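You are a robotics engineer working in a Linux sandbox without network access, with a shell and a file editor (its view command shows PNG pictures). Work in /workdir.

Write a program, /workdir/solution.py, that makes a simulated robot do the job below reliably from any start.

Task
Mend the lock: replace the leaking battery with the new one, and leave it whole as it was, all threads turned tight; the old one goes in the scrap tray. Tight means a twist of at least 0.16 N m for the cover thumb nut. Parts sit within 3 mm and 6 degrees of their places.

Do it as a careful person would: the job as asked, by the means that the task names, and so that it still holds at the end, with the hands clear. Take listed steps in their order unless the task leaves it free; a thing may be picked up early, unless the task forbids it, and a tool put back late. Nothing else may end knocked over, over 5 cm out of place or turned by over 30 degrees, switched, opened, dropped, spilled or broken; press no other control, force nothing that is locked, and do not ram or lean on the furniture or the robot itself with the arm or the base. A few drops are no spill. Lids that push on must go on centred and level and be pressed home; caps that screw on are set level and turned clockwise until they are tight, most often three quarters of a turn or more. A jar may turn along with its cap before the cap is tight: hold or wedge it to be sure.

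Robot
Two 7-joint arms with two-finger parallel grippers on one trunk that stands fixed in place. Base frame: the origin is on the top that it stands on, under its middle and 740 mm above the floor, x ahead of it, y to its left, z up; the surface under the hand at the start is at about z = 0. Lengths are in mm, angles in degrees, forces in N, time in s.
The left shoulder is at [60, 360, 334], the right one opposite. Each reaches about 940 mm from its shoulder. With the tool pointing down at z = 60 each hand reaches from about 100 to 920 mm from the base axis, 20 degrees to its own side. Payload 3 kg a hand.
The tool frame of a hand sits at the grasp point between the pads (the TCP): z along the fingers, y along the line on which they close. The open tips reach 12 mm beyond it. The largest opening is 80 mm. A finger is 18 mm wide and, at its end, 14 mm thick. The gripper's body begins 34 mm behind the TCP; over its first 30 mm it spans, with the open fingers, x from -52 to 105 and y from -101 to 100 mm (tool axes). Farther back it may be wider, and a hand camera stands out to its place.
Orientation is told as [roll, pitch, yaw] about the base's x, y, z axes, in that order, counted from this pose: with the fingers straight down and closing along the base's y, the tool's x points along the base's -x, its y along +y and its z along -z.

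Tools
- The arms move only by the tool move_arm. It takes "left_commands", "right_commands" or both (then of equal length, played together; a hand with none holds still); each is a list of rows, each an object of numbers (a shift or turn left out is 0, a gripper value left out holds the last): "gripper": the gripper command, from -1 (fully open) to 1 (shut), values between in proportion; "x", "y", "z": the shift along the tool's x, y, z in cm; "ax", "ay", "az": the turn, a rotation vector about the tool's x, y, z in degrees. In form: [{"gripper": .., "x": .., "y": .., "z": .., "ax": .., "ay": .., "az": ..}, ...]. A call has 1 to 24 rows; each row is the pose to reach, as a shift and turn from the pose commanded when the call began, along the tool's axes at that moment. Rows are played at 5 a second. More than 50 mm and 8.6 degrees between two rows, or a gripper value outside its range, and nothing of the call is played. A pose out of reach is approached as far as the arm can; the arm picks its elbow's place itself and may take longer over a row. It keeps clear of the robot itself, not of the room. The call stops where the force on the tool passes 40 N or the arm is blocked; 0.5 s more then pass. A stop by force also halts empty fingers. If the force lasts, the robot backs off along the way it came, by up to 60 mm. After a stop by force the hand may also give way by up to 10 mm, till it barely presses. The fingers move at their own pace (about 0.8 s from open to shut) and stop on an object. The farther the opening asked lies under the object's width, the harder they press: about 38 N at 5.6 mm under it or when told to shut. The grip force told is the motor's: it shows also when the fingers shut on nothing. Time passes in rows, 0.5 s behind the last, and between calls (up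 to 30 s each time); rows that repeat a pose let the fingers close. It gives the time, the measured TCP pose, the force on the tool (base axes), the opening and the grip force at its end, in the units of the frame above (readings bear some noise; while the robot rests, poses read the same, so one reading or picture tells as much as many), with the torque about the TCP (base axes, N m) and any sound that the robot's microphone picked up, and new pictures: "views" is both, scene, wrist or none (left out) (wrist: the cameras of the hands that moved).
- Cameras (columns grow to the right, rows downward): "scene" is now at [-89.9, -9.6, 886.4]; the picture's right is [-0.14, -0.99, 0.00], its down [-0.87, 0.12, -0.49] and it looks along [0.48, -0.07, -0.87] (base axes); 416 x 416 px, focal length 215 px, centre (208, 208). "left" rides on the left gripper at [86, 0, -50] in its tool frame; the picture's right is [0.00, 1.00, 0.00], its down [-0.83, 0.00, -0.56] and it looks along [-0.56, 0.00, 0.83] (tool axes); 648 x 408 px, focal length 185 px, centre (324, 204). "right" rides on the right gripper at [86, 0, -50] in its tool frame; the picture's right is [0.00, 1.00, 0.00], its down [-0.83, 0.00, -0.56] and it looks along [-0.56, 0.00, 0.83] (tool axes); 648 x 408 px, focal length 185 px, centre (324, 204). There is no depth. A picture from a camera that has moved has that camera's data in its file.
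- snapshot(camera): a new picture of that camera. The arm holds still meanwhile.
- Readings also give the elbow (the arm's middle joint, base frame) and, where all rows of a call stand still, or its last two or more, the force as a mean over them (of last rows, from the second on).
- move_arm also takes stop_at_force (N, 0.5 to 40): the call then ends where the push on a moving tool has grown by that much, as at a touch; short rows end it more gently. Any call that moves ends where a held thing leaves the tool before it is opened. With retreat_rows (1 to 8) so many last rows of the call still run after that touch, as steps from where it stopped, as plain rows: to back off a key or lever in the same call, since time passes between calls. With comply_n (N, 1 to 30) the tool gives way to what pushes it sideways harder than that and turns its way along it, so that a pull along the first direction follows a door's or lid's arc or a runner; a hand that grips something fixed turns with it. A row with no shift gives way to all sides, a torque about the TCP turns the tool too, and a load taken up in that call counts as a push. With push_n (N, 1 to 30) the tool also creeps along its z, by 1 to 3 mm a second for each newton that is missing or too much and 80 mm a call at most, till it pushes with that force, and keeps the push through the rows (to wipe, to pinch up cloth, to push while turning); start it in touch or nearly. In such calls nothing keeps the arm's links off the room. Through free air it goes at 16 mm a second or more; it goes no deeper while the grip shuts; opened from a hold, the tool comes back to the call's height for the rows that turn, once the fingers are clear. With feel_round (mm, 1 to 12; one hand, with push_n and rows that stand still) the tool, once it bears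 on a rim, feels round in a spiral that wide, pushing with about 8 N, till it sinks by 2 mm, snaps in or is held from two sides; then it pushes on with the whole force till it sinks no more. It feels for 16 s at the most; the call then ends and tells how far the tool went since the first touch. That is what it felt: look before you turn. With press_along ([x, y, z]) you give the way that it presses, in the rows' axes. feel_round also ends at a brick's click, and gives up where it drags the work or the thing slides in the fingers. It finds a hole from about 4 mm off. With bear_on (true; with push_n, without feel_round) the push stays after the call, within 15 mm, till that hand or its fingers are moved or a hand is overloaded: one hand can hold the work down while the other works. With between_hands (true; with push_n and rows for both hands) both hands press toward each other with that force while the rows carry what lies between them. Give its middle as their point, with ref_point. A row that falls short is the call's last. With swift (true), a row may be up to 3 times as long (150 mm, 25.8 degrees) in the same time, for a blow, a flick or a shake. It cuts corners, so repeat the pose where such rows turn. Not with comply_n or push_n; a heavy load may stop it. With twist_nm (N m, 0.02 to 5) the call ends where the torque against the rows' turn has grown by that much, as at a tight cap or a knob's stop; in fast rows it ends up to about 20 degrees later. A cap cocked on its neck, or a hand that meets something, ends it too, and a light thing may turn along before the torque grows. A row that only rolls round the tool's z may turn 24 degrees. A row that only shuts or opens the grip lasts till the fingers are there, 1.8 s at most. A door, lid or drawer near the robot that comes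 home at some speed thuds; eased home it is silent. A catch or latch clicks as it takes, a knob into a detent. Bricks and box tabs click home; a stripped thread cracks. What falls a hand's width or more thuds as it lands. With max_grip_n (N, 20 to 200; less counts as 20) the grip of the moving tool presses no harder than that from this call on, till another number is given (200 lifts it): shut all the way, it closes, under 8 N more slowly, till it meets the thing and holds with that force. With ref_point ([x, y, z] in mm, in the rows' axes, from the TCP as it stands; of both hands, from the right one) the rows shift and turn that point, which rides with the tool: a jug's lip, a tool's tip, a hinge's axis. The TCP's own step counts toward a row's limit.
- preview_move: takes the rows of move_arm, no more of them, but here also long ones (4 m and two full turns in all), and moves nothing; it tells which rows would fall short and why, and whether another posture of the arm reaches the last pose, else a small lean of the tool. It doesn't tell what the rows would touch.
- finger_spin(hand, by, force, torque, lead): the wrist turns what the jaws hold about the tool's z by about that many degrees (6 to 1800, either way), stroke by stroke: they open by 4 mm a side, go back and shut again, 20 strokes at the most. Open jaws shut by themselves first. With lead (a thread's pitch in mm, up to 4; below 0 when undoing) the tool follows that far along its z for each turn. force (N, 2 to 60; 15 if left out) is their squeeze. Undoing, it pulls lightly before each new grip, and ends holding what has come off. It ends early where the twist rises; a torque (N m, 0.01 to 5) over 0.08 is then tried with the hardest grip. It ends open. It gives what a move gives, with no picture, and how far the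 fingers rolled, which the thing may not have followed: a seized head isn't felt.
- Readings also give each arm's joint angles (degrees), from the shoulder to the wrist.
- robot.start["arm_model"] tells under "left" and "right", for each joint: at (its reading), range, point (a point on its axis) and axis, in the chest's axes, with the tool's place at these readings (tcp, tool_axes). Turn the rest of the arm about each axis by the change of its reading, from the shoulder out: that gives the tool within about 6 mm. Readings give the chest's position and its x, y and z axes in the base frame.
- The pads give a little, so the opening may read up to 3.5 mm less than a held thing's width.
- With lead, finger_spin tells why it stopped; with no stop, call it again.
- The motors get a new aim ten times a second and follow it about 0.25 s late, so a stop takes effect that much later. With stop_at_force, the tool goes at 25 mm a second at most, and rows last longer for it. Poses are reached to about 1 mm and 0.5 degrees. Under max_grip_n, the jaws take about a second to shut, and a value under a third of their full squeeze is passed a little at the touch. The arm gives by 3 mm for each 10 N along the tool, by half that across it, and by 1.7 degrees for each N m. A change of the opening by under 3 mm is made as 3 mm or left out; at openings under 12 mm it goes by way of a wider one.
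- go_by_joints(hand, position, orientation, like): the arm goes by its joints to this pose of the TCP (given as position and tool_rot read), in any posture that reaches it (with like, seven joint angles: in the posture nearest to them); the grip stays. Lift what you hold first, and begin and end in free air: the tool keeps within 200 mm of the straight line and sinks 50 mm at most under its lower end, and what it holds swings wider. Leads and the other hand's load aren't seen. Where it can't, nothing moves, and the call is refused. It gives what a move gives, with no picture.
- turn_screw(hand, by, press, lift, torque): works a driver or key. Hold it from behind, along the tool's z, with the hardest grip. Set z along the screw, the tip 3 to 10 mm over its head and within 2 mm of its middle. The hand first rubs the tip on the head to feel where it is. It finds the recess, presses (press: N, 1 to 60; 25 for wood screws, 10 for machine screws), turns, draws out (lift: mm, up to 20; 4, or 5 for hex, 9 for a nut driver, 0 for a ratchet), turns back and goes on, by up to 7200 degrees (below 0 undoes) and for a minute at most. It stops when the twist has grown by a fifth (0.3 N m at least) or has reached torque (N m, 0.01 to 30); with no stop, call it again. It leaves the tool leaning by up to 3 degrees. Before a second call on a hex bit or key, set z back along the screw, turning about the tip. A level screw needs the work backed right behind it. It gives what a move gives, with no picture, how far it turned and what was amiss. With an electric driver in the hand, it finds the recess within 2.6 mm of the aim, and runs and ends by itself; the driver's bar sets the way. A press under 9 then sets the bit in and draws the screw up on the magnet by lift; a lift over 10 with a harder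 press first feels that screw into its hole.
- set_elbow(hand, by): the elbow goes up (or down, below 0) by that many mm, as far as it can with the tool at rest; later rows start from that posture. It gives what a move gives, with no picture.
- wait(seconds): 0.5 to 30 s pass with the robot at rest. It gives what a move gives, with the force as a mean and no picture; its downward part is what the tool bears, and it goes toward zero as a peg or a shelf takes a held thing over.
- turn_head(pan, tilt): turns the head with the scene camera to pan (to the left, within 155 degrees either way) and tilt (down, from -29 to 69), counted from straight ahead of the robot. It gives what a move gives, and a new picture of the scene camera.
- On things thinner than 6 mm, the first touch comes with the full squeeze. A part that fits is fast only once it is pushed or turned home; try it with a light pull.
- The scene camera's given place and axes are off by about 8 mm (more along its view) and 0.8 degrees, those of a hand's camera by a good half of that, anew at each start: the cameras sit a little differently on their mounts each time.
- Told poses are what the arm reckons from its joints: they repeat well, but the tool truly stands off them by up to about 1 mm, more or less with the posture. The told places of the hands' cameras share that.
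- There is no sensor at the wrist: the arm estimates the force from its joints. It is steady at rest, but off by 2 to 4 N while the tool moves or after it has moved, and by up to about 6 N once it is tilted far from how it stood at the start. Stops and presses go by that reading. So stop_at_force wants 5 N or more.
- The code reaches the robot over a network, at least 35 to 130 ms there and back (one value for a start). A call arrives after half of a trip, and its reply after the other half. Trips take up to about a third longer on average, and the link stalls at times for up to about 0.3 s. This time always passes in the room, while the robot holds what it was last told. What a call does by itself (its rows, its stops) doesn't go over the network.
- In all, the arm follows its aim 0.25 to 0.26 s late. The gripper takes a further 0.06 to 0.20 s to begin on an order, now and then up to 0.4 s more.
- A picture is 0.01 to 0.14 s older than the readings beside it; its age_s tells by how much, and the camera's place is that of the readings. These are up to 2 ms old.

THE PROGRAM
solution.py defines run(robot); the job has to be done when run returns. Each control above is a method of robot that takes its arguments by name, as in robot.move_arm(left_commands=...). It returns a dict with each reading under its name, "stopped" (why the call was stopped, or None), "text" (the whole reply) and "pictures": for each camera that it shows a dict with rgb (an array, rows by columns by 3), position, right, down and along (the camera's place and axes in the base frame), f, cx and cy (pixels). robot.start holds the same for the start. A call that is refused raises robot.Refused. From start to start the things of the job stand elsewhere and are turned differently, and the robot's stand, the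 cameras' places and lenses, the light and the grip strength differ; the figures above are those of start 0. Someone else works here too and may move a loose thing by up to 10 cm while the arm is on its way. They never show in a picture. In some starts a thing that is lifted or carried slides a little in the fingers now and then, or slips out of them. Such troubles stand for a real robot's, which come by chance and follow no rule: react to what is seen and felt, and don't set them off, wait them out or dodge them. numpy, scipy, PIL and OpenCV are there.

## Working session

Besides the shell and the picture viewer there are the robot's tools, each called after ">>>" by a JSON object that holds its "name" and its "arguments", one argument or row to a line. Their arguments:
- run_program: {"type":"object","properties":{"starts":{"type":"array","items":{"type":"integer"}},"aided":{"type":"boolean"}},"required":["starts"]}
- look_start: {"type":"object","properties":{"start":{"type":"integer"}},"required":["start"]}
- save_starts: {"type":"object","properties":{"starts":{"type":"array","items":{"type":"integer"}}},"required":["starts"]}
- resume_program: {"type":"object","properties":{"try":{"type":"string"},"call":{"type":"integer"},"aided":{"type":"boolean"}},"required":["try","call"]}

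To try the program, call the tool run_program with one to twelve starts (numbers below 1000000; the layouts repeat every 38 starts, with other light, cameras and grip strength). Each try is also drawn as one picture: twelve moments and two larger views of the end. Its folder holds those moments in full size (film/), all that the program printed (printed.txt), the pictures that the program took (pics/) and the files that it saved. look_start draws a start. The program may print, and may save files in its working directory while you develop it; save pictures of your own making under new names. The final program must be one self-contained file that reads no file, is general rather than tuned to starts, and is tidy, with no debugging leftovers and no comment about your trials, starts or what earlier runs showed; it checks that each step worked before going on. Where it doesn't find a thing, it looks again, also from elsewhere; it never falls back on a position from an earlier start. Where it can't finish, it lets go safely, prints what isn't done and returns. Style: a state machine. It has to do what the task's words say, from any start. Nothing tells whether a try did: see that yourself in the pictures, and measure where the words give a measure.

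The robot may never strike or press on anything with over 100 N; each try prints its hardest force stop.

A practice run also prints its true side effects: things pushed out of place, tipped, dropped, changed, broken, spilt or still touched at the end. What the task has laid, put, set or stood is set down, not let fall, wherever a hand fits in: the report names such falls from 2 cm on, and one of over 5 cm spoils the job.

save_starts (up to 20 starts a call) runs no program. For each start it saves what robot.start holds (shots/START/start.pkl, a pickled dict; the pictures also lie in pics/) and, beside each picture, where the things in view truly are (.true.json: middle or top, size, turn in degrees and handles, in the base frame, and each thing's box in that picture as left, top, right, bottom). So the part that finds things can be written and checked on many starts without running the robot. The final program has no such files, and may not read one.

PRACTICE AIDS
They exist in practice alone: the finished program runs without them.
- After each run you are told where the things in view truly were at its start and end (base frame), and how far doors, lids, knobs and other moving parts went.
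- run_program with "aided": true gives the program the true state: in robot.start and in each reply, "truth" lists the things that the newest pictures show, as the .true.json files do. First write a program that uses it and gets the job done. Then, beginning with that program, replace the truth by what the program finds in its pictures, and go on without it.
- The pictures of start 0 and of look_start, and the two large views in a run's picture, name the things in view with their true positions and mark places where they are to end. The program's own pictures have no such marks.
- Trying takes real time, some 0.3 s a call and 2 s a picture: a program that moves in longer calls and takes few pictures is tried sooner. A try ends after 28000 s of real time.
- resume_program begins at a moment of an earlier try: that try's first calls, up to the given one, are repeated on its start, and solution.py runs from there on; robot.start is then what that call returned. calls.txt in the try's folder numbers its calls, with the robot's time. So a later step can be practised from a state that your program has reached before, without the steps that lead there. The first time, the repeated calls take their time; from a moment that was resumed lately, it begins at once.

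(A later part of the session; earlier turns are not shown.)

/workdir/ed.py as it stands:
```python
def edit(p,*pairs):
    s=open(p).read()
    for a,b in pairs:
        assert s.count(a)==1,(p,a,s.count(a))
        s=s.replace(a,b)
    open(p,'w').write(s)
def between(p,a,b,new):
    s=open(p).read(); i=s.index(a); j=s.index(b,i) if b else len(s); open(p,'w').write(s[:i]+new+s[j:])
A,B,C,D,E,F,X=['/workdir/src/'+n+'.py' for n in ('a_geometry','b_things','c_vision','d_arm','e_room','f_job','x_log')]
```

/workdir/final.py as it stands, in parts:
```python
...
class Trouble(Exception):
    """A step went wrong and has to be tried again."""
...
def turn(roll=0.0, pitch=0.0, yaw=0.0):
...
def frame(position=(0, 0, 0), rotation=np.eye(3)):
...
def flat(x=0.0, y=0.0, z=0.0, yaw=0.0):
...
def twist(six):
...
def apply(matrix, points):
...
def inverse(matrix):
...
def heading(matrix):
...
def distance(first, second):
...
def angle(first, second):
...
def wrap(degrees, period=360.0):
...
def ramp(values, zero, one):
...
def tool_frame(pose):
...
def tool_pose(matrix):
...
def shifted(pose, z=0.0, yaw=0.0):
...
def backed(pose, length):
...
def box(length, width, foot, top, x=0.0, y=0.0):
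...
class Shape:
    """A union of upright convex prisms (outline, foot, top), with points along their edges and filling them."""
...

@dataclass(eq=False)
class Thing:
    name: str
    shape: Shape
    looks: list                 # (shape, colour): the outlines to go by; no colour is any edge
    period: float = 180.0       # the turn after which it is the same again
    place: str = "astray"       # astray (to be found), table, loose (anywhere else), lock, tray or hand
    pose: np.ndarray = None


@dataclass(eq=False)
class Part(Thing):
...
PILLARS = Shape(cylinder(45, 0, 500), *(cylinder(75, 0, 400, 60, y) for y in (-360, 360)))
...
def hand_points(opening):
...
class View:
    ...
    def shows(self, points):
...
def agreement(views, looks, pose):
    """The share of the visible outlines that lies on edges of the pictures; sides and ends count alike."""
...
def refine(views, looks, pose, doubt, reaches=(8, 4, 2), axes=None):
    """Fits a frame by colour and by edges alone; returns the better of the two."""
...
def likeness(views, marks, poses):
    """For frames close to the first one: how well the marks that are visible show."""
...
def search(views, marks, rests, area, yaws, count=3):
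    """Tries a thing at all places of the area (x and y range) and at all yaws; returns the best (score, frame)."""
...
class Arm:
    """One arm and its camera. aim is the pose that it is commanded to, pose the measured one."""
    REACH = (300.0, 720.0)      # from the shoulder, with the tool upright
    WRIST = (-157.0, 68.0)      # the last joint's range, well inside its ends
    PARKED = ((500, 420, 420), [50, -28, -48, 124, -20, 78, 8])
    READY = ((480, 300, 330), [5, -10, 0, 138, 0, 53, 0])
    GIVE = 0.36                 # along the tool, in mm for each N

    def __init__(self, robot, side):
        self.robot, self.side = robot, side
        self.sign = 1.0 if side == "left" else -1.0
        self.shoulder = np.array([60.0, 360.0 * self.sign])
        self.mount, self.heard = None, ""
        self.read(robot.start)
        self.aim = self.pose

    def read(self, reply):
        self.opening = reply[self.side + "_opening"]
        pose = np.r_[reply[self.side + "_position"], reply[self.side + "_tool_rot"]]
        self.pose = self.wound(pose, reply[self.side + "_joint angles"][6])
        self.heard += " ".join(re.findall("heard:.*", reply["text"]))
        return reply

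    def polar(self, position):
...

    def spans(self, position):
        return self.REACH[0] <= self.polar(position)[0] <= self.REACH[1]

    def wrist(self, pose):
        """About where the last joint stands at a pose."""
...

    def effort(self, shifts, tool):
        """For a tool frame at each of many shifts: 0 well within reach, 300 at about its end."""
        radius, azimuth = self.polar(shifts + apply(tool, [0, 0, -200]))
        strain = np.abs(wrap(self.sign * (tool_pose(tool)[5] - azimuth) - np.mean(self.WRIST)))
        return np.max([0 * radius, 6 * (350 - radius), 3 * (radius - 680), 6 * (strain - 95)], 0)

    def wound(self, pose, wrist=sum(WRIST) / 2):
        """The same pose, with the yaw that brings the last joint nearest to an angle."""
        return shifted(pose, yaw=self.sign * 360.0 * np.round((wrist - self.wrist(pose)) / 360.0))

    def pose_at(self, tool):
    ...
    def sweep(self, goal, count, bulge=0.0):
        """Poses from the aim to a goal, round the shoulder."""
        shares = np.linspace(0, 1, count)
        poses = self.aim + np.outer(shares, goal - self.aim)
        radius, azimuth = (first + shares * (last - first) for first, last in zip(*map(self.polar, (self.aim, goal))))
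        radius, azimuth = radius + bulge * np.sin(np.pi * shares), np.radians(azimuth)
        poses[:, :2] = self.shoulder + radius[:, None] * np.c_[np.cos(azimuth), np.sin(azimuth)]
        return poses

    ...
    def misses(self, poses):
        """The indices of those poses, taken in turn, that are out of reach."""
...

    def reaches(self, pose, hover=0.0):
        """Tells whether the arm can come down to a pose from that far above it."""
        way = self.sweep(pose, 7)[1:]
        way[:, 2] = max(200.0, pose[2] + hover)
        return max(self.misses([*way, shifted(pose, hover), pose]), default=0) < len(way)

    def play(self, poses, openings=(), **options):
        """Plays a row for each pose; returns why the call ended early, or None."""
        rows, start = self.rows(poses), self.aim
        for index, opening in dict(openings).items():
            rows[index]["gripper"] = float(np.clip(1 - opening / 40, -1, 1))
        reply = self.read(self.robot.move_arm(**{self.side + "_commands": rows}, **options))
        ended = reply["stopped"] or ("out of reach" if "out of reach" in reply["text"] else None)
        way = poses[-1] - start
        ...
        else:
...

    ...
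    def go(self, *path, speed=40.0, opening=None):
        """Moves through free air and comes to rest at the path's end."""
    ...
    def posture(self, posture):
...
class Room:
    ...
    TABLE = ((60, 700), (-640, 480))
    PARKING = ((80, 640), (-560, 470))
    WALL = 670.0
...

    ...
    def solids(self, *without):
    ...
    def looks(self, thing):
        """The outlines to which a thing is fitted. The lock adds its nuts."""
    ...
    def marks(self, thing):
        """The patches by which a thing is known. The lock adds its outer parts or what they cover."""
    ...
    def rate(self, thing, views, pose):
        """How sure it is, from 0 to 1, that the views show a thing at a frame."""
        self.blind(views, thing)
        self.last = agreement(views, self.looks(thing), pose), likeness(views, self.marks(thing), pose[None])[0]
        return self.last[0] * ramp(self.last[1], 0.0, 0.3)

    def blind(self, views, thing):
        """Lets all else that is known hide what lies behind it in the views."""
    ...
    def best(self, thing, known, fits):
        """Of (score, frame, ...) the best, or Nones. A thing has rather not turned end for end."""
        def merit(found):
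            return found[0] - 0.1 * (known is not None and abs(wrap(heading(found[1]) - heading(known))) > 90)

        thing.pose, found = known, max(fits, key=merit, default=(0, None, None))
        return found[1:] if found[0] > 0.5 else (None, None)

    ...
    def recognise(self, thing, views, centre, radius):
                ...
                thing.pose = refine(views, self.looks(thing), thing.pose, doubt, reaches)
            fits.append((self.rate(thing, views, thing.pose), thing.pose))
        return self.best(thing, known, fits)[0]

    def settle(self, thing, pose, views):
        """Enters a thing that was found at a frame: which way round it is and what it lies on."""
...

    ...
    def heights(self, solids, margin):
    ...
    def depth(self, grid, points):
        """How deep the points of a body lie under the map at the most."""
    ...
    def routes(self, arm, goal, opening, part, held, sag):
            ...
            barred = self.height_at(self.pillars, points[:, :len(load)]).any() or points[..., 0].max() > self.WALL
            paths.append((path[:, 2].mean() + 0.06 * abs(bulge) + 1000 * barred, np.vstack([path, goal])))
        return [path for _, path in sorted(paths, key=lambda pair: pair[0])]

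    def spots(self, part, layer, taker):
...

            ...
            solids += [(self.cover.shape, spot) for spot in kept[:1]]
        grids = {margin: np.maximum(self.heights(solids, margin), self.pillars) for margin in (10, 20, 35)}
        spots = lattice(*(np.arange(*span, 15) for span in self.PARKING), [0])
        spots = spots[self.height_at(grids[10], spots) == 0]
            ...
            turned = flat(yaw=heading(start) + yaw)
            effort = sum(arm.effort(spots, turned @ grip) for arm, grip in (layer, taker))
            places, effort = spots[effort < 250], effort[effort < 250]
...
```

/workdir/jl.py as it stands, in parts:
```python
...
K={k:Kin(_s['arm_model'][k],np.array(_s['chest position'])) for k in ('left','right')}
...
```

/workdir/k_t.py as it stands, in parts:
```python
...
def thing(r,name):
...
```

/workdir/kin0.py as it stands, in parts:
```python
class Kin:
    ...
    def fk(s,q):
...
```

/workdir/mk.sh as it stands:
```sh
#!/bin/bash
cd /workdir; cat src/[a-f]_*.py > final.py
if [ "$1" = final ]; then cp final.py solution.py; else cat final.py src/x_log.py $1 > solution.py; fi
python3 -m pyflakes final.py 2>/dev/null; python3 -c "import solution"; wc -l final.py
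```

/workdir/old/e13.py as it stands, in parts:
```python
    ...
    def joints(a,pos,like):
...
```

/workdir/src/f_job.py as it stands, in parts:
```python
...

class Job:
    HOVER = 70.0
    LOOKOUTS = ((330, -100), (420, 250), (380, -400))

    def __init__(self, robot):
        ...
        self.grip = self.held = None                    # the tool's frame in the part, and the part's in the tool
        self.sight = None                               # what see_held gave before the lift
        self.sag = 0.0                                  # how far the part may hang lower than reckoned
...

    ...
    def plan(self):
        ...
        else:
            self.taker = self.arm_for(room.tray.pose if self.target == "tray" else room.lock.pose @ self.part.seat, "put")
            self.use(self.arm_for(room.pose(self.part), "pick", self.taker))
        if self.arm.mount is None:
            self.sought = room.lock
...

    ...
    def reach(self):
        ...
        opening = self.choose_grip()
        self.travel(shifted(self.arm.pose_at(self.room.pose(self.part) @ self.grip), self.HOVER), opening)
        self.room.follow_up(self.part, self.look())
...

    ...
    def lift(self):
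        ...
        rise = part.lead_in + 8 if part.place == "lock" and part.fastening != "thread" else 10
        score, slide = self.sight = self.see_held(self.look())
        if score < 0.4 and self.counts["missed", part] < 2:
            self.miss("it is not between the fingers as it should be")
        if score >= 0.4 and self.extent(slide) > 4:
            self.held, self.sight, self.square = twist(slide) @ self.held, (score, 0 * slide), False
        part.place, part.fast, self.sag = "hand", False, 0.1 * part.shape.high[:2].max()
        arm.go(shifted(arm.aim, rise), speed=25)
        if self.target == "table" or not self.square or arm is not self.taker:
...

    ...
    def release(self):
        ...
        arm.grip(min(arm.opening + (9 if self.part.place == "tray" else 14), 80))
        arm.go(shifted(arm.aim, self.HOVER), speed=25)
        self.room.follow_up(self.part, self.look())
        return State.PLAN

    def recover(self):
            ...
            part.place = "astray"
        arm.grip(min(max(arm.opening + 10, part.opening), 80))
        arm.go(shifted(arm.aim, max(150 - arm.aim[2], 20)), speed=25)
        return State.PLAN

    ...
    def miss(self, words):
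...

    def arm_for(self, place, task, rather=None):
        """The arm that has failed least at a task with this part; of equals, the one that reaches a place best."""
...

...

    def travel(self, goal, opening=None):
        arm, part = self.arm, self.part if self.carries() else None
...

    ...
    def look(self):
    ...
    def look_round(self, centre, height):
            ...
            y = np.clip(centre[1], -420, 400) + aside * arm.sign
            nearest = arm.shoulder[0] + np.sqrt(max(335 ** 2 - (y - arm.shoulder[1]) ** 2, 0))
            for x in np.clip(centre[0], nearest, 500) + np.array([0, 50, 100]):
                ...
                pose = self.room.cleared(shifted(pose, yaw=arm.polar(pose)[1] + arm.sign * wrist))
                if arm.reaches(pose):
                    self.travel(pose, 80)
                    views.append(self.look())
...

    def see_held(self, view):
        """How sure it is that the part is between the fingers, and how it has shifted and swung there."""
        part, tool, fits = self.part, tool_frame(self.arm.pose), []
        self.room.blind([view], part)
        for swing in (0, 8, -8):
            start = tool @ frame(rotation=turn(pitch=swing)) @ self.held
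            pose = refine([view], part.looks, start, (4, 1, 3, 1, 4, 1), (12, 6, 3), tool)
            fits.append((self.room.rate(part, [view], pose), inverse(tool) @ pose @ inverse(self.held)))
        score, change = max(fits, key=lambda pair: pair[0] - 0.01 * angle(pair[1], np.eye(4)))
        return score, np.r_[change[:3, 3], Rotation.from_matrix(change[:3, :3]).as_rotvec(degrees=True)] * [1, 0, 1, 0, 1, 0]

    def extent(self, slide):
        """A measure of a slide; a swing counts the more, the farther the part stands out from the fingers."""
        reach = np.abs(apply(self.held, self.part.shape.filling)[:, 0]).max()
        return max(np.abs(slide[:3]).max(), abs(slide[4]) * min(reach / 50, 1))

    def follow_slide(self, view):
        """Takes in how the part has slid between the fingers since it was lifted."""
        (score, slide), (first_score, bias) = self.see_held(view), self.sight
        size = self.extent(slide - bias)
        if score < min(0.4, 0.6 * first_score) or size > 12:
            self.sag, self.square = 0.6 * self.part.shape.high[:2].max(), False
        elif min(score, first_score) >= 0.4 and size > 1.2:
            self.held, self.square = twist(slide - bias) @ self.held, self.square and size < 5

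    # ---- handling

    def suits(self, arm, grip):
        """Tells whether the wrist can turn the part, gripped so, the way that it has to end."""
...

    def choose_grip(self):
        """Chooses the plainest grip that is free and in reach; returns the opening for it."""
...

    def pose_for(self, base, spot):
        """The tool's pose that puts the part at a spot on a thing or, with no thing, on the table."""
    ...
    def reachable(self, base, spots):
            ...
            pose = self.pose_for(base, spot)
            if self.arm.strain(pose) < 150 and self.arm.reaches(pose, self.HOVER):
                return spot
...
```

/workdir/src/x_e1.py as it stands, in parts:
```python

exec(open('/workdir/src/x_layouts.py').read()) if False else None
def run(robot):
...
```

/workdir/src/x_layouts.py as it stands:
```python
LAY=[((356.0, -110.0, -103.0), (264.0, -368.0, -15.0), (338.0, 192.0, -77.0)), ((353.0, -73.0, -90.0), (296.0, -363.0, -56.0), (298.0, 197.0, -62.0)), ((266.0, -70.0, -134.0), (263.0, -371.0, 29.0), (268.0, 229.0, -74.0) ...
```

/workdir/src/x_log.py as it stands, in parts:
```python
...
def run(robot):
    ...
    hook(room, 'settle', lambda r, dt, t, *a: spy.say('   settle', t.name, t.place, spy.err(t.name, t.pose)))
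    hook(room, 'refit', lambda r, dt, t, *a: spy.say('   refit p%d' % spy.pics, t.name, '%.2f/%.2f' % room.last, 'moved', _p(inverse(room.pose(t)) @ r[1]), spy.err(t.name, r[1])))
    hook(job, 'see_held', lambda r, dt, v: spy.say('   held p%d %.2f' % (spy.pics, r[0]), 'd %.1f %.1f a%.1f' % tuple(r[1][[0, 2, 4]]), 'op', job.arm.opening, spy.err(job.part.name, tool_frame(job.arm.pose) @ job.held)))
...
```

```bash
cd /workdir && sed 's/, / /g' runs/020_start36/log.txt | cut -c1-200
```

```text
 11.2 ready r [479 -300 330 0 0 0] j [6 -22 2 142 1 60 8] el [21 -362 658] 
 14.7 entry r [439 -331 200 0 0 46] j [11 -16 -7 158 -3 38 -39] el [54 -372 660] 
 18.8 hover r [336 -339 136 0 0 46] j [50 -37 -64 174 -56 40 -5] el [14 -530 609] out of reach
 20.6 low r [336 -339 136 0 0 46] j [50 -37 -64 174 -56 40 -5] el [14 -530 609] out of reach
 22.5  elbow r [336 -339 136 0 0 46] j [50 -37 -64 174 -56 40 -5] el [14 -530 609] ['right hand out of reach approached as far as the arm can: row 1']
 25.4 out r [439 -331 80 0 0 46] j [108 -21 -115 155 -52 24 -5] el [177 -474 617] 
 27.7  elbow r [438 -331 80 0 0 46] j [126 -12 -129 158 -32 17 -19] el [180 -416 633] ['right hand out of reach approached as far as the arm can: row 1']
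 31.6 mid r [330 -99 200 0 0 76] j [159 42 -110 156 50 54 -68] el [-88 -220 589] 
 33.6  elbow r [330 -99 200 0 0 76] j [162 37 -113 156 46 50 -65] el [-73 -237 606] ['right hand out of reach approached as far as the arm can: row 1']
 37.8 back r [480 -300 330 0 0 0] j [119 45 -121 138 39 74 -24] el [27 -157 587] 
 43.2 ready r [480 -300 330 0 0 0] j [6 -21 2 141 1 60 8] el [22 -362 658] 
 47.2 entry r [363 -591 201 0 0 -32] j [-18 -17 -20 158 -10 38 2] el [34 -381 659] 
 53.1 hover r [266 -518 126 0 0 -33] j [-94 -89 90 174 90 89 -55] el [162 -50 337] out of reach
 55.2 low r [265 -518 120 0 0 -33] j [-94 -85 91 174 90 85 -55] el [161 -50 358] out of reach
 57.5  elbow r [265 -518 120 0 0 -33] j [-94 -81 90 174 88 81 -55] el [162 -54 386] ['right hand out of reach approached as far as the arm can: row 1']
 60.3 out r [362 -591 79 0 0 -33] j [-120 -81 99 152 93 78 -58] el [286 -126 369] 
 63.6  elbow r [362 -591 79 0 0 -33] j [-148 -17 120 156 45 21 -36] el [210 -349 624] ['right hand out of reach approached as far as the arm can: row 1']
 68.6 mid r [332 -101 202 0 0 -3] j [-22 -42 70 155 50 55 10] el [-89 -218 588] 
 71.2  elbow r [332 -101 202 0 0 -3] j [6 -22 41 158 22 41 31] el [-5 -312 651] ['right hand out of reach approached as far as the arm can: row 1']
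 74.8 back r [480 -300 330 0 0 0] j [-10 -22 17 141 7 60 2] el [18 -329 656] 
 77.1 ready r [480 -300 330 0 0 0] j [6 -21 2 142 1 60 7] el [22 -360 658] 
 80.3 entry r [428 -452 201 0 0 39] j [2 -17 -17 158 -8 38 -47] el [45 -385 659] 
 85.7 hover r [313 -424 146 0 0 39] j [-69 -76 80 174 79 77 -101] el [27 -48 426] out of reach
 87.5 low r [312 -424 144 0 0 39] j [-70 -80 82 174 81 81 -102] el [29 -42 401] out of reach
 89.4  elbow r [312 -424 144 0 0 39] j [-70 -80 82 174 81 81 -102] el [29 -42 401] ['right hand out of reach approached as far as the arm can: row 1']
 92.4 out r [428 -452 80 0 0 39] j [-97 -78 99 152 92 75 -106] el [177 -60 388] 
 95.9  elbow r [428 -452 80 0 0 39] j [-134 -12 127 158 33 18 -76] el [187 -322 632] ['right hand out of reach approached as far as the arm can: row 1']
100.1 mid r [328 -100 200 0 0 69] j [-101 21 142 159 -21 40 -10] el [100 -422 652] 
102.3  elbow r [328 -100 200 0 0 69] j [-110 19 152 159 -15 39 -14] el [85 -406 656] ['right hand out of reach approached as far as the arm can: row 1']
106.3 back r [480 -300 329 0 0 0] j [-127 28 139 141 -20 63 24] el [45 -469 641] 
111.4 ready r [480 -300 330 0 0 0] j [-23 -24 29 141 13 61 -2] el [17 -298 652] 
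114.8 entry r [439 -332 200 0 0 46] j [-15 -17 21 158 9 38 -49] el [50 -327 659] 
118.6 hover r [323 -341 126 0 0 46] j [-50 -60 81 174 77 61 -89] el [-46 -103 505] out of reach
120.5 low r [323 -341 126 0 0 46] j [-50 -60 81 174 77 61 -89] el [-46 -103 505] out of reach
122.4  elbow r [323 -341 126 0 0 46] j [-50 -60 81 174 77 61 -89] el [-46 -103 505] ['right hand out of reach approached as far as the arm can: row 1']
125.2 out r [439 -331 80 0 0 46] j [-82 -57 101 152 82 56 -94] el [103 -78 494] 
128.7  elbow r [439 -331 80 0 0 46] j [-138 -8 146 159 18 15 -55] el [174 -318 637] ['right hand out of reach approached as far as the arm can: row 1']
132.3 mid r [330 -100 200 0 0 76] j [-99 21 140 158 -21 40 -16] el [104 -424 651] 
134.5  elbow r [330 -100 200 0 0 76] j [-109 19 151 159 -14 39 -21] el [86 -406 656] ['right hand out of reach approached as far as the arm can: row 1']
138.7 back r [481 -300 330 0 0 0] j [-129 28 140 141 -20 63 24] el [44 -464 643] 
143.8 ready r [480 -300 330 0 0 0] j [-23 -24 29 141 13 61 -3] el [16 -297 652] 
147.8 entry r [361 -590 199 0 0 -33] j [-45 -16 8 158 4 38 -7] el [61 -345 660] 
151.6 hover r [269 -519 128 0 0 -33] j [-92 -61 81 174 78 62 -52] el [149 -92 498] out of reach
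153.7 low r [265 -516 109 0 0 -33] j [-94 -77 92 174 90 77 -54] el [163 -57 401] out of reach
155.8  elbow r [265 -516 108 0 0 -33] j [-94 -70 90 174 88 70 -54] el [164 -70 442] ['right hand out of reach approached as far as the arm can: row 1']
158.7 out r [363 -589 80 0 0 -33] j [-121 -71 100 151 88 69 -58] el [286 -143 426] 
161.9  elbow r [362 -590 79 0 0 -33] j [-156 -13 126 157 35 18 -30] el [196 -371 631] ['right hand out of reach approached as far as the arm can: row 1']
166.9 mid r [332 -100 201 0 0 -3] j [-21 -40 69 156 49 53 11] el [-84 -223 593] 
169.8  elbow r [332 -100 201 0 0 -3] j [20 -18 26 159 13 38 38] el [20 -337 657] ['right hand out of reach approached as far as the arm can: row 1']
173.4 back r [479 -300 331 0 0 0] j [5 -21 3 141 1 60 7] el [21 -358 658] 
176.0 ready r [480 -300 330 0 0 0] j [-23 -24 29 141 13 61 -2] el [16 -298 652] 
179.3 entry r [428 -452 200 0 0 39] j [-24 -16 11 158 5 38 -56] el [57 -342 660] 
183.2 hover r [312 -423 145 0 0 39] j [-69 -80 82 174 81 81 -102] el [28 -42 400] out of reach
185.1 low r [312 -423 145 0 0 39] j [-69 -80 82 174 81 81 -102] el [28 -42 400] out of reach
187.0  elbow r [312 -423 145 0 0 39] j [-69 -80 82 174 81 81 -102] el [28 -42 400] ['right hand out of reach approached as far as the arm can: row 1']
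190.0 out r [429 -451 80 0 0 39] j [-96 -78 99 152 92 75 -107] el [177 -60 387] 
193.5  elbow r [429 -452 80 0 0 39] j [-134 -12 128 158 34 18 -78] el [188 -321 632] ['right hand out of reach approached as far as the arm can: row 1']
197.7 mid r [330 -100 200 0 0 69] j [-100 21 142 158 -20 40 -10] el [101 -421 652] 
199.9  elbow r [330 -100 200 0 0 69] j [-110 19 152 159 -14 39 -15] el [85 -405 656] ['right hand out of reach approached as far as the arm can: row 1']
203.9 back r [479 -301 330 0 0 0] j [-128 28 139 141 -20 63 24] el [43 -469 642] 
213.5 ready l [480 300 330 0 0 0] j [6 -21 2 141 1 60 7] el [22 360 658] 
218.6 go l [285 8 200 0 0 -107] j [40 -10 18 152 5 38 -53] el [61 326 659] 
220.5  elbow l [285 8 200 0 0 -107] j [40 -10 18 152 5 38 -53] el [61 326 659] ['left hand out of reach approached as far as the arm can: row 1']
224.9 go l [285 -100 150 0 0 -190] j [41 12 22 135 -7 34 -121] el [144 245 628] 
226.8  elbow l [285 -100 150 0 0 -190] j [41 12 22 135 -7 34 -121] el [144 245 628] ['left hand out of reach approached as far as the arm can: row 1']
231.5 go l [140 -56 149 0 0 -100] j [54 -1 26 152 1 29 -22] el [71 284 652] 
233.4  elbow l [140 -56 149 0 0 -100] j [54 -1 26 152 1 29 -22] el [71 284 652] ['left hand out of reach approached as far as the arm can: row 1']
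238.4 go l [499 302 101 0 0 -100] j [16 10 -8 148 2 22 -94] el [191 335 632] 
240.3  elbow l [499 302 101 0 0 -100] j [16 10 -8 148 2 22 -94] el [191 335 632] ['left hand out of reach approached as far as the arm can: row 1']
245.0 go l [300 230 100 0 0 -100] j [-25 -24 73 174 61 26 -111] el [-3 244 633] 
246.9  elbow l [300 230 100 0 0 -100] j [-25 -24 73 174 61 26 -111] el [-3 244 633] ['left hand out of reach approached as far as the arm can: row 1']
251.5 go l [200 -200 100 0 0 -20] j [-53 -41 128 118 47 45 26] el [-37 126 541] 
254.0  elbow l [200 -200 100 0 0 -20] j [-78 -28 154 121 21 35 42] el [49 142 577] ['left hand out of reach approached as far as the arm can: row 1']
256.8 go l [308 -144 117 -4 -1 -9] j [-76 -27 141 126 33 34 32] el [63 153 586] stopped in row 6 (left hand): the force on the tool passed its limit at 40 N (the readings
258.9  elbow l [307 -145 116 -4 0 -9] j [-84 -24 149 126 26 32 36] el [82 161 592] ['left hand out of reach approached as far as the arm can: row 1']
```

```bash
cd /workdir && cat > t4.py <<'E'
exec(open('vlib.py').read()); exec(open('jl.py').read()); exec(open('src/x_layouts.py').read())
def span(side,T):
    S=np.array([60,360*(1 if side=='left' else -1),334.]); z=T[:3,2]; F=T[:3,3]-207*z-S
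    u=F*[1,1,0]; u=u-z*(u@z); u/=np.linalg.norm(u); return np.linalg.norm(F-88*u)
def nominal(side,T):
    k=K[side]; sg=1 if side=='left' else -1; az=np.degrees(np.arctan2(T[1,3]-360*sg,T[0,3]-60))
    best=None
    for j7 in (-120,0):
        q0=np.array([-az*sg,10,0,130,0,30,j7])
        def res(x):
            q=np.r_[x[:2],0,x[2:]]; p,R,_,_=k.fk(q); return np.r_[(p-T[:3,3])/200,Rot.from_matrix(R@T[:3,:3].T).as_rotvec()]
        r=least_squares(res,np.delete(q0,2),max_nfev=60)
        if best is None or r.cost<best.cost: best=r
        if r.cost<1e-6: break
    q=np.r_[best.x[:2],0,best.x[2:]]; q[6]=wrap(q[6]+45)-45
    return best.cost<1e-6,q
for n,(lk,b,tr) in enumerate(LAY):
    out=[]
    for sd in ('left','right'):
        opts=[]
        for lean,skew,yaw in itertools.product((0,15,30),(0,20,-20,35,-35),(0,180)):
            p=np.array([b[0],b[1],24+.11*lean,0,lean,b[2]+yaw+skew]); T=tool_frame(p)
            d=[span(sd,T),span(sd,tool_frame(backed(p,70))),span(sd,tool_frame(shifted(p,70)))]
            cr=max(240-min(d[:2]),max(d[:2])-695,0); az=np.degrees(np.arctan2(b[1]-360*(1 if sd=='left' else -1),b[0]-60))
            st=abs(wrap((1 if sd=='left' else -1)*(p[5]-az)+44.5))
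            opts.append((lean+2.5*abs(skew)+4*cr+3*max(st-130,0),lean,skew,yaw,np.round(d).astype(int).tolist(),T))
        o=min(opts,key=lambda o:o[0]); ok,q=nominal(sd,o[5]) if o[0]<150 else (0,np.zeros(7))
        out.append('%s c%3.0f l%d s%d d%s %s'%(sd[0],o[0],o[1],o[2],o[4],np.round(q[3:]).astype(int).tolist() if ok else '-'))
    print(n,' | '.join(out).replace(', ',' '))
E
python3 t4.py
```

```text
0 l c  0 l0 s0 d[676 669 669] [67 0 51 59] | r c 30 l30 s0 d[244 265 230] [168 10 32 1]
1 l c  0 l0 s0 d[680 673 673] [65 0 52 16] | r c 30 l30 s0 d[245 257 228] [166 45 32 5]
2 l c  0 l0 s0 d[679 671 671] [66 0 52 -77] | r c 49 l30 s0 d[235 253 219] [169 -27 31 -1]
3 l c 80 l30 s20 d[676 630 662] [66 -15 16 -159] | r c 30 l30 s0 d[262 269 244] [161 53 33 9]
4 l c103 l30 s-20 d[701 677 690] [52 -37 48 -93] | r c 30 l30 s0 d[255 275 241] [166 -18 33 -2]
5 l c 18 l15 s0 d[692 664 682] [59 -2 38 -174] | r c 30 l30 s0 d[252 264 235] [165 43 33 6]
6 l c113 l30 s-20 d[703 662 690] [50 -28 31 -130] | r c 15 l15 s0 d[254 258 240] [167 4 17 1]
7 l c  0 l0 s0 d[690 683 683] [60 0 54 -121] | r c 30 l30 s0 d[242 263 227] [169 7 32 0]
8 l c 15 l15 s0 d[682 665 673] [64 -18 45 -108] | r c 15 l15 s0 d[241 244 226] [169 8 16 1]
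9 l c 96 l15 s20 d[697 670 687] [56 1 39 -183] | r c126 l30 s35 d[238 253 221] [168 34 32 2]
10 l c 63 l0 s0 d[711 704 704] [45 0 61 83] | r c109 l30 s0 d[220 238 204] [172 -20 30 0]
11 l c 30 l30 s0 d[691 673 681] [57 -38 50 -84] | r c 30 l30 s0 d[261 283 248] [165 -5 34 -1]
12 l c  0 l0 s0 d[664 656 656] [72 0 48 -36] | r c263 l30 s-35 d[204 219 185] -
13 l c 80 l30 s20 d[672 625 658] [68 -11 15 -165] | r c 30 l30 s0 d[244 248 224] [164 57 32 7]
14 l c  0 l0 s0 d[661 653 653] [74 0 48 -63] | r c 30 l30 s0 d[259 275 243] [164 -32 33 -5]
15 l c  0 l0 s0 d[670 663 663] [70 0 50 -18] | r c279 l30 s-35 d[200 209 178] -
16 l c 44 l0 s0 d[706 699 699] [49 0 59 -64] | r c158 l30 s-20 d[220 237 203] -
17 l c  0 l0 s0 d[669 662 662] [70 0 49 3] | r c 30 l30 s0 d[245 249 225] [164 58 32 7]
18 l c 76 l30 s0 d[706 676 695] [47 -35 43 -106] | r c 30 l30 s0 d[249 270 235] [168 0 32 0]
19 l c108 l0 s0 d[722 715 715] - | r c 79 l30 s0 d[228 236 208] [168 -51 31 -3]
20 l c  0 l0 s0 d[690 683 683] [60 0 54 0] | r c111 l30 s20 d[232 245 214] [168 41 31 3]
21 l c  0 l0 s0 d[681 674 674] [65 0 52 -109] | r c 29 l15 s0 d[237 239 221] [170 0 16 0]
22 l c  0 l0 s0 d[619 611 611] [88 0 41 -33] | r c211 l30 s-20 d[207 222 188] -
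23 l c  0 l0 s0 d[674 667 667] [68 0 51 -76] | r c 15 l15 s0 d[243 244 227] [167 -31 17 -4]
24 l c  0 l0 s0 d[605 597 597] [93 0 39 69] | r c 38 l30 s0 d[238 257 223] [169 19 31 1]
25 l c 31 l0 s0 d[703 696 696] [52 0 58 -18] | r c 83 l30 s20 d[239 247 220] [166 52 32 5]
26 l c 36 l30 s0 d[697 668 685] [54 -37 43 -99] | r c 15 l15 s0 d[244 247 229] [168 6 16 1]
27 l c  0 l0 s0 d[667 660 660] [71 0 49 -65] | r c 30 l30 s0 d[265 282 250] [163 -31 34 -5]
28 l c 41 l30 s0 d[698 674 687] [53 -37 47 -92] | r c 30 l30 s0 d[254 276 241] [167 -3 33 0]
29 l c  0 l0 s0 d[609 601 601] [91 0 39 -22] | r c 68 l30 s0 d[231 235 209] [166 -59 31 -5]
30 l c 85 l0 s0 d[716 710 710] [38 0 65 -86] | r c 78 l30 s0 d[228 245 211] [170 -29 31 -1]
31 l c 61 l30 s0 d[703 670 691] [50 -35 40 -107] | r c 30 l30 s0 d[255 277 241] [167 3 33 0]
32 l c  0 l0 s0 d[680 673 673] [65 0 52 -119] | r c 20 l15 s0 d[239 242 223] [169 10 16 1]
33 l c146 l30 s-35 d[702 669 690] [50 -35 39 -109] | r c 22 l15 s0 d[238 240 222] [169 -25 16 -2]
34 l c  0 l0 s0 d[678 671 671] [66 0 51 74] | r c 30 l30 s0 d[257 279 244] [166 -2 33 0]
35 l c120 l30 s35 d[678 631 664] [66 -8 16 -169] | r c 35 l30 s0 d[250 244 228] [161 71 31 11]
36 l c219 l30 s-20 d[730 688 717] - | r c 30 l30 s0 d[274 297 261] [163 -4 35 -1]
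37 l c  0 l0 s0 d[626 618 618] [86 0 42 -22] | r c 68 l30 s0 d[231 232 208] [166 -63 31 -6]
```

```bash
cd /workdir && cat > hl.py <<'E'
import re,sys,glob,collections
R=collections.defaultdict(list)
for f in sorted(glob.glob(f'runs/{sys.argv[1]}_*/log.txt')):
    first=None
    for l in open(f):
        m=re.search(r'#\d+ (LIFT|SEAT|LAY|DISCARD) ([a-z ]+) [lr]$',l)
        if m: st,part=m[1],m[2]
        m=re.search(r'held p(\d+) (\S+) d (\S+) (\S+) a(\S+) op \S+ (?:ERR (\S+) (\S+) (\S+))?',l)
        if m:
            v=[float(x) if x else 0 for x in m.groups()]
            if st=='LIFT': first=v
            elif st=='SEAT' and first:
                k=6 if part in('lever','thumb turn') else 5
                R[part.split()[-1]].append('%s/%d[%.1f>%.1f %.1f>%.1f a%.0f>%.0f|%.1f>%.1f]'%(f.split('start')[1].split('/')[0],v[0],first[2],v[2],first[3],v[3],first[4],v[4],first[k],v[k]))
for k,v in R.items(): print(k,' '.join(v[:12]))
E
python3 hl.py 019
```

```text
battery 0/48[0.4>-0.4 -0.1>-0.2 a-0>-0|0.4>0.4] 12/48[3.0>3.6 0.3>3.7 a-1>-2|3.3>3.4] 15/59[-1.3>-0.0 -0.0>-0.0 a-0>-0|0.8>0.6] 24/74[-0.5>-0.9 0.6>0.3 a-0>-0|-0.2>-0.8] 31/48[-0.1>-0.0 0.2>0.6 a-0>-0|-0.7>0.1] 36/52[1.6>1.9 0.4>0.7 a-0>0|2.1>1.6] 7/48[0.4>0.7 0.2>0.4 a-0>-0|1.8>1.3]
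clamp 0/52[0.3>1.1 -0.5>-1.0 a3>1|0.6>0.9] 12/52[-0.6>0.8 0.1>-0.7 a1>0|-0.1>-0.5] 15/63[-0.3>0.5 -0.4>0.7 a2>-1|-0.9>0.3] 24/78[0.7>1.0 0.5>0.3 a-1>-0|0.8>0.8] 31/52[-0.0>-0.2 -0.8>-0.6 a1>1|-0.5>-0.8] 36/56[0.5>0.9 0.3>-0.2 a0>0|-0.7>-0.1] 7/52[0.1>0.2 0.3>-0.1 a1>0|-0.2>0.5]
cover 0/56[-0.1>0.1 -0.3>-0.3 a0>0|0.5>0.1] 12/56[0.6>0.3 -0.6>-0.7 a-0>-0|0.4>-0.2] 15/75[-0.2>-0.1 -0.2>-0.1 a0>0|0.5>-0.2] 24/89[-0.6>-0.3 -0.1>0.0 a-0>-0|-0.4>-0.8] 24/97[-0.3>-0.2 0.2>-0.2 a-0>-0|0.0>0.2] 24/105[-0.0>0.3 -0.2>-0.4 a-0>-0|0.9>-0.1] 24/113[-0.2>0.3 0.2>0.4 a0>0|-0.1>0.2] 24/121[0.4>0.7 0.4>0.1 a0>0|1.1>1.0] 24/129[-0.1>-0.0 0.1>0.2 a-0>-0|-0.1>-0.1] 24/137[-0.2>0.2 -0.9>-1.0 a0>0|0.0>-0.1] 24/145[-0.1>-0.0 0.1>5.8 a0>-0|0.1>-0.3] 31/56[0.2>0.2 -0.8>-1.0 a0>0|-0.3>0.4]
nut 0/60[-0.0>-0.4 -0.5>-0.2 a-0>-1|0.0>0.7] 0/64[-0.0>-1.0 -0.4>0.5 a1>0|0.4>0.4] 12/60[3.0>0.9 -1.8>-0.7 a3>-1|-0.2>-0.0] 12/64[0.9>-0.5 -0.9>-0.0 a-0>0|0.0>0.1] 15/79[0.1>-0.9 -0.1>-0.2 a0>-0|0.8>0.1] 15/83[-2.9>-4.0 1.2>4.5 a-4>-1|-0.7>-0.6] 31/60[0.2>-0.0 -0.4>-0.3 a-1>0|-0.2>-0.2] 31/64[0.7>1.1 -1.1>-1.7 a0>4|-0.2>-0.6] 36/64[0.2>-0.3 -0.1>-0.0 a0>-0|-0.9>-0.2] 36/68[0.3>-1.5 -0.1>1.4 a-0>-2|-0.2>0.2]
turn 0/68[0.3>1.4 0.1>-0.4 a1>-1|-0.2>-0.9] 12/75[2.0>-2.3 -1.5>1.8 a3>-0|0.8>0.9] 12/80[0.6>0.1 -0.7>-1.2 a0>0|1.0>0.8] 15/87[1.6>2.0 -1.0>-1.5 a2>3|-0.6>-0.8] 31/68[0.4>0.8 -0.3>-0.5 a1>-0|1.3>1.1] 36/72[0.3>0.1 -0.3>-0.0 a-0>-1|0.6>0.9]
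lever 0/72[0.1>0.9 -0.0>-0.6 a0>0|-0.3>-0.5] 12/84[-2.3>0.1 0.5>-0.6 a0>-1|1.2>1.1] 15/91[-2.7>-3.8 1.2>1.7 a1>1|0.6>0.6] 31/72[-2.6>-0.9 0.7>0.1 a0>0|1.3>1.7] 36/76[-4.0>-2.1 1.6>1.0 a0>-0|-0.3>-0.1]
```

```bash
cd /workdir && python3 - <<'E'
exec(open('ed.py').read())
edit(D,('''    REACH = (300.0, 720.0)      # from the shoulder, with the tool upright
''','''    SPAN = (250.0, 700.0)       # from the shoulder to the wrist, with the elbow well inside its range
    HOVER = 70.0                # how far over a part the hand stops to look
'''),
("self.shoulder = np.array([60.0, 360.0 * self.sign])","self.shoulder = np.array([60.0, 360.0 * self.sign, 334.0])"),
('''        self.opening = reply[self.side + "_opening"]
        pose = np.r_[reply[self.side + "_position"], reply[self.side + "_tool_rot"]]
        self.pose = self.wound(pose, reply[self.side + "_joint angles"][6])
''','''        self.opening, self.joints = reply[self.side + "_opening"], reply[self.side + "_joint angles"]
        self.pose = self.wound(np.r_[reply[self.side + "_position"], reply[self.side + "_tool_rot"]], self.joints[6])
'''),
('''    def spans(self, position):
        return self.REACH[0] <= self.polar(position)[0] <= self.REACH[1]

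''',''),
("poses[:, :2] = self.shoulder + radius","poses[:, :2] = self.shoulder[:2] + radius"),
)
between(D,"    def effort(","    def wound(",'''    def stretch(self, tool, shifts=np.zeros(3)):
        """For a tool frame, at each of many shifts: 0 well within reach, 300 at about its near or far end."""
        axis, spans = tool[:3, 2], []
        for length in (207, 207 + self.HOVER):
            top = shifts + tool[:3, 3] - length * axis - self.shoulder
            outward = (top * [1, 1, 0]) @ (np.eye(3) - np.outer(axis, axis))
            spans.append(np.linalg.norm(top - 88 * outward / np.linalg.norm(outward, axis=-1, keepdims=True), axis=-1))
        return np.maximum(10 * (self.SPAN[0] - np.minimum(*spans)), 15 * (np.maximum(*spans) - self.SPAN[1])).clip(0)

    def effort(self, tool, shifts):
        """Like stretch, but with the end of the last joint's range too."""
        azimuth = self.polar(shifts + tool[:3, 3])[1]
        strain = np.abs(wrap(self.sign * (tool_pose(tool)[5] - azimuth) - np.mean(self.WRIST)))
        return np.maximum(self.stretch(tool, shifts), 6 * (strain - 95))

''')
between(D,"    def reaches(","    def play(",'''    def reaches(self, pose, hover=HOVER):
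        """Tells whether the arm can come down to a pose from that far behind it."""
        above = backed(pose, hover)
        way = self.sweep(above, 7)[1:]
        way[:, 2] = max(250.0, above[2])
        return max(self.misses([*way, above, pose]), default=0) < len(way)

''')
edit(E,("PARKING = ((80, 640), (-560, 470))","PARKING = ((80, 640), (-450, 470))"),
('''        self.last = agreement(views, self.looks(thing), pose), likeness(views, self.marks(thing), pose[None])[0]
        return self.last[0] * ramp(self.last[1], 0.0, 0.3)
''','''        colouring = likeness(views, self.marks(thing), pose[None])[0]
        sheen = 0.3 * (thing.looks[0][1] == "black")
        return agreement(views, self.looks(thing), pose) * ramp(colouring, -sheen, 0.3)
'''),
('''        """Of (score, frame, ...) the best, or Nones. A thing has rather not turned end for end."""
        def merit(found):
            return found[0] - 0.1 * (known is not None and abs(wrap(heading(found[1]) - heading(known))) > 90)

        thing.pose, found = known, max(fits, key=merit, default=(0, None, None))
''','''        """Of (score, frame, ...) the best, or Nones. A thing has rather not moved, nor turned end for end."""
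        def merit(found):
            return found[0] - (0 if known is None else
                               0.1 * (distance(found[1], known) > 6) + 0.1 * (angle(found[1], known) > 90))

        thing.pose, found = known, max(fits, key=merit, default=(0, None, None))
'''),
('''            fits.append((self.rate(thing, views, thing.pose), thing.pose))
        return self.best''','''            if thing not in self.parts or not self.buried(thing):
                fits.append((self.rate(thing, views, thing.pose), thing.pose))
        return self.best'''),
('''    def settle(self''','''    def buried(self, part):
        """Tells whether a part's frame would put it into the table or into the lock's block."""
        ground = self.heights([(Shape(box(280, 90, 0, 36)), self.lock.pose)], 0)
        return self.depth(ground, apply(part.pose, part.shape.filling)) > 10

    def settle(self'''),
('''            paths.append((path[:, 2].mean() + 0.06 * abs(bulge) + 1000 * barred, np.vstack([path, goal])))
''','''            stretch = max(arm.stretch(tool_frame(pose)) for pose in path)
            paths.append((path[:, 2].mean() + 0.06 * abs(bulge) + stretch / 3 + 1000 * barred, np.vstack([path, goal])))
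'''),
('''        grids = {margin: np.maximum(self.heights(solids, margin), self.pillars) for margin in (10, 20, 35)}
''','''        pillars = self.heights([(PILLARS, np.eye(4))], 40)
        grids = {margin: np.maximum(self.heights(solids, margin), pillars) for margin in (10, 20, 35)}
'''),
("arm.effort(spots, turned @ grip)","arm.effort(turned @ grip, spots)"),
)
edit(F,("    HOVER = 70.0\n",""),
("self.sight = None                               # what see_held gave before the lift","self.sight = 0.0                                # how well the part showed in the fingers before the lift"),
('''            self.taker = self.arm_for(room.tray.pose if self.target == "tray" else room.lock.pose @ self.part.seat, "put")
            self.use(self.arm_for(room.pose(self.part), "pick", self.taker))
''','''            self.taker = min(self.arms, key=self.cost_to_put)
            self.use(min(self.arms, key=self.cost_to_pick))
'''),
("self.travel(shifted(self.arm.pose_at(self.room.pose(self.part) @ self.grip), self.HOVER), opening)","self.travel(backed(self.arm.pose_at(self.room.pose(self.part) @ self.grip), Arm.HOVER), opening)"),
('''        score, slide = self.sight = self.see_held(self.look())
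        if score < 0.4 and self.counts["missed", part] < 2:
            self.miss("it is not between the fingers as it should be")
        if score >= 0.4 and self.extent(slide) > 4:
            self.held, self.sight, self.square = twist(slide) @ self.held, (score, 0 * slide), False
        part.place, part.fast, self.sag = "hand", False, 0.1 * part.shape.high[:2].max()
''','''        self.sight, self.sag = 0.0, 0.1 * part.shape.high[:2].max()
        self.sight = self.follow_slide(self.look())
        if self.sight < 0.4 and self.counts["missed", part] < 2:
            self.miss("it is not between the fingers as it should be")
        part.place, part.fast = "hand", False
'''),
("        arm.go(shifted(arm.aim, self.HOVER), speed=25)\n","        arm.go(backed(arm.aim, arm.HOVER), speed=25)\n"),
('''        arm.grip(min(max(arm.opening + 10, part.opening), 80))
        arm.go(shifted(arm.aim, max(150 - arm.aim[2], 20)), speed=25)
''','''        arm.grip(min(max(arm.opening + 10, part.opening), 80))
        arm.go(backed(arm.aim, arm.HOVER), speed=25)
'''),
('''            arm.go(shifted(arm.aim, max(150 - arm.aim[2], 20)), speed=25)
''','''            arm.go(backed(arm.aim, arm.HOVER), speed=25)
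'''),
("np.sqrt(max(335 ** 2 - (y - arm.shoulder[1]) ** 2, 0))","np.sqrt(max(350 ** 2 - (y - arm.shoulder[1]) ** 2, 140 ** 2))"),
("                if arm.reaches(pose):\n","                if arm.reaches(pose, 0):\n"),
("if self.arm.strain(pose) < 150 and self.arm.reaches(pose, self.HOVER):","if self.arm.strain(pose) < 150 and self.arm.reaches(pose):"),
)
between(F,"    def arm_for(","    def travel(",'''    def cost_to_put(self, arm):
        """How unfit an arm is to bring the part to where it belongs; the left one is rather taken."""
        room, part = self.room, self.part
        place = room.tray.pose if self.target == "tray" else room.lock.pose @ part.seat
        return arm.stretch(place @ part.grip) + 220 * (arm.side == "right") + 500 * self.counts["put", part, arm]

    def cost_to_pick(self, arm):
        return self.grips(arm)[0].cost + 40 * (arm is not self.taker) + 150 * self.counts["pick", self.part, arm]

    def use(self, arm):
        """Parks the arm at work, if it is another one, and brings this one forward with its elbow upright."""
        if self.arm is not None and (arm is not self.arm or abs(arm.joints[2]) > 50):
            x, y, z = Arm.READY[0]
            self.travel(np.array([x, y * self.arm.sign, z, 0, 0, 0], float))
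            self.arm.posture(Arm.READY if arm is self.arm else Arm.PARKED)
        if arm is not self.arm:
            self.arm = arm
            if arm is not None:
                arm.posture(Arm.READY)

''')
between(F,"    def see_held(","    # ---- handling",'''    def see_held(self, view):
        """How sure it is that the part is between the fingers, and how it has shifted and swung there.

        Only a part that stands out far from the fingers shows a swing, or a shift along the tool's x.
        """
        part, tool, fits = self.part, tool_frame(self.arm.pose), []
        reach = apply(self.held, part.shape.filling)[:, 0]
        shifts, swings = reach.min() < -35, np.abs(reach).max() > 35
        self.room.blind([view], part)
        for drop, swing in ((0, 0), (4, 0), (0, 8), (0, -8))[:4 if swings else 2]:
            start = tool @ frame((0, 0, drop), turn(pitch=swing)) @ self.held
            pose = refine([view], part.looks, start, (4 * shifts, 1, 3, 1, 4 * swings, 1), (12, 6, 3), tool)
            change = inverse(tool) @ pose @ inverse(self.held)
            slide = np.r_[change[:3, 3], Rotation.from_matrix(change[:3, :3]).as_rotvec(degrees=True)]
            fits.append((self.room.rate(part, [view], pose), slide * [shifts, 0, 1, 0, swings, 0]))
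        return max(fits, key=lambda pair: pair[0] - 0.01 * np.abs(pair[1]).max())

    def follow_slide(self, view):
        """Takes in how the part sits between the fingers now; returns how well it shows."""
        score, slide = self.see_held(view)
        if score < min(0.4, 0.6 * self.sight) or (score >= 0.4 and np.abs(slide).max() > 12):
            self.sag, self.square = 0.6 * self.part.shape.high[:2].max(), False
        elif score >= 0.4:
            self.held = twist(slide * (np.abs(slide) > (1, 0, 1.5, 0, 2, 0))) @ self.held
            self.square &= np.abs(slide).max() < 4.5
        return score

''')
between(F,"    def choose_grip(","    def pose_for(",'''    def grips(self, arm):
        """The ways in which an arm may take the part; first the plain ones that are free and well in reach."""
        part, room, pose = self.part, self.room, self.room.pose(self.part)
        grid, grips, nut = room.heights(room.solids(part), 5), [], part.fastening == "thread"
        slants = [(0, 0, 1)] if part.place == "lock" else itertools.product((0, 15, 30), (0, 20, -20, 35, -35), (1, 0))
        places = itertools.product((0, 30, -30) if part is room.cover else (0,), range(0, 360, 45 if nut else 180))
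        chance = np.random.default_rng(self.counts["picks", part, self.target])
        for (lean, skew, roll), (aside, yaw) in itertools.product(slants, places):
            plain = tool_pose(pose @ flat(aside, yaw=yaw) @ part.grip)
            tool = arm.wound(plain * [1, 1, 1, roll, 1, 1] + [0, 0, 0.11 * lean, 0, lean, skew])
            opening = min(part.opening + 0.6 * abs(skew) + 0.6 * abs(plain[3] - tool[3]), 80)
            grip = flat(aside, 0, 0.11 * lean, 0 if nut else yaw) @ part.grip @ frame(rotation=turn(pitch=lean))
            square = lean == skew == 0 and part.place != "loose" and self.suits(arm, grip)
            hand = hand_points(round(opening))
            clash = max(room.depth(grid, apply(tool_frame(tool), hand)), 0)
            from_pillar = np.linalg.norm(apply(room.lock.pose @ part.seat @ grip, hand)[:, :2], axis=1).min()
            cost = lean + abs(skew) * (1.5 + part.shape.high[0] / 50) + abs(plain[3] - tool[3]) + abs(aside) / 3
            cost += 5 * clash + 2 * max(55 - from_pillar, 0) + 8 * (yaw and not nut) + 12 * (not square)
            cost += (arm.stretch(tool_frame(tool)) / 35) ** 2 + 0.05 * arm.strain(tool) + 500 * (arm.strain(tool) > 150)
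            cost += 15 * self.counts["missed", part] * chance.random()
            grips.append(Grip(cost, tool, opening, inverse(grip), square))
        return sorted(grips, key=lambda grip: grip.cost)

    def choose_grip(self):
        """Chooses the best grip that the arm reaches; returns the opening for it."""
        part, arm, pose = self.part, self.arm, self.room.pose(self.part)
        for grip in self.grips(arm)[:15]:
            if grip.cost < 500 and arm.reaches(grip.tool):
                self.grip, self.held, self.square = inverse(pose) @ tool_frame(grip.tool), grip.held, grip.square
                return grip.opening
        self.counts["pick", part, arm] += 1
        self.room.shunned.append((part.shape, pose))
        raise Trouble(f"the {arm.side} arm can't reach it")

''')
edit(F,("class Job:\n",'''@dataclass
class Grip:
    cost: float
    tool: np.ndarray            # the tool's pose
    opening: float              # of the fingers on their way there
    held: np.ndarray            # the part's frame in the tool once they are shut
    square: bool                # held so, the part can go into its place


class Job:
'''))
edit(X,("'%.2f/%.2f' % room.last","'%.2f' % r[0]"))
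E
./mk.sh; cat t.py
```

```text
1419 final.py
exec(open('final.py').read())
import json,pickle,time,sys
exec(open('src/x_layouts.py').read())
class Fake:
    start=pickle.load(open('shots/0/start.pkl','rb'))
def one(s):
    room=Room(); L,R=Arm(Fake,'left'),Arm(Fake,'right')
    l=[t for c in ('scene','left','right') for t in json.load(open(f'shots/{s}/pics/000_{c}.true.json'))['things'] if t['name']=='leaflet'][0]
    room.leaflet.pose=flat(l['centre'][0]-15,l['centre'][1],0,l['yaw'])
    for th,(x,y,a) in zip((room.lock,room.new,room.tray),LAY[s]): th.pose=flat(x,y,0,a)
    out=[]; t0=time.time()
    room.board=[(BOARD,room.new.pose)]
    for p in room.outer+[room.new]:
        arm,taker=(R,L) if p is room.new else (L,L)
        p.pose=room.pose(p); p.place='hand'; held=inverse(p.grip)
        if p is room.new:
            opts=[]
            for lean in (0,15,30):
                for yaw in (0,180):
                    g=frame((0,0,16+.11*lean),turn(0,lean,yaw)@DOWN)
                    r=R.polar(apply(p.pose@g,[0,0,-200]))[0]; opts.append((max(295-r,0)*10+lean,lean,yaw,g))
            _,lean,yaw,g=min(opts,key=lambda o:o[0]); held=inverse(g); out.append('(%d,%d)'%(lean,yaw))
        sp=room.spots(p,held,arm,taker)
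        if not sp: out.append(p.name+' NONE'); p.pose=None; p.place='table'; continue
        out.append('%d'%(arm.effort(np.zeros(3),sp[0]@inverse(held))+taker.effort(np.zeros(3),sp[0]@p.grip))); p.pose=sp[0]; p.place='table'
    print(s,*out,'%.0fs'%(time.time()-t0),end=' | ',flush=True)
    g=np.maximum(room.heights(room.solids(),0),room.pillars)[30:170,40:265]
    im=cv2.applyColorMap(np.clip(np.sqrt(g)*20,0,255).astype(np.uint8),cv2.COLORMAP_TURBO)[::-1,::-1].copy(); cv2.putText(im,str(s),(2,12),0,.4,(255,255,255)); return im
from multiprocessing import Pool
ims=Pool(2).map(one,range(38),1)
while len(ims)%7: ims.append(ims[0]*0)
cv2.imwrite('v/a.png',np.vstack([np.hstack(ims[i:i+7]) for i in range(0,len(ims),7)]))
```

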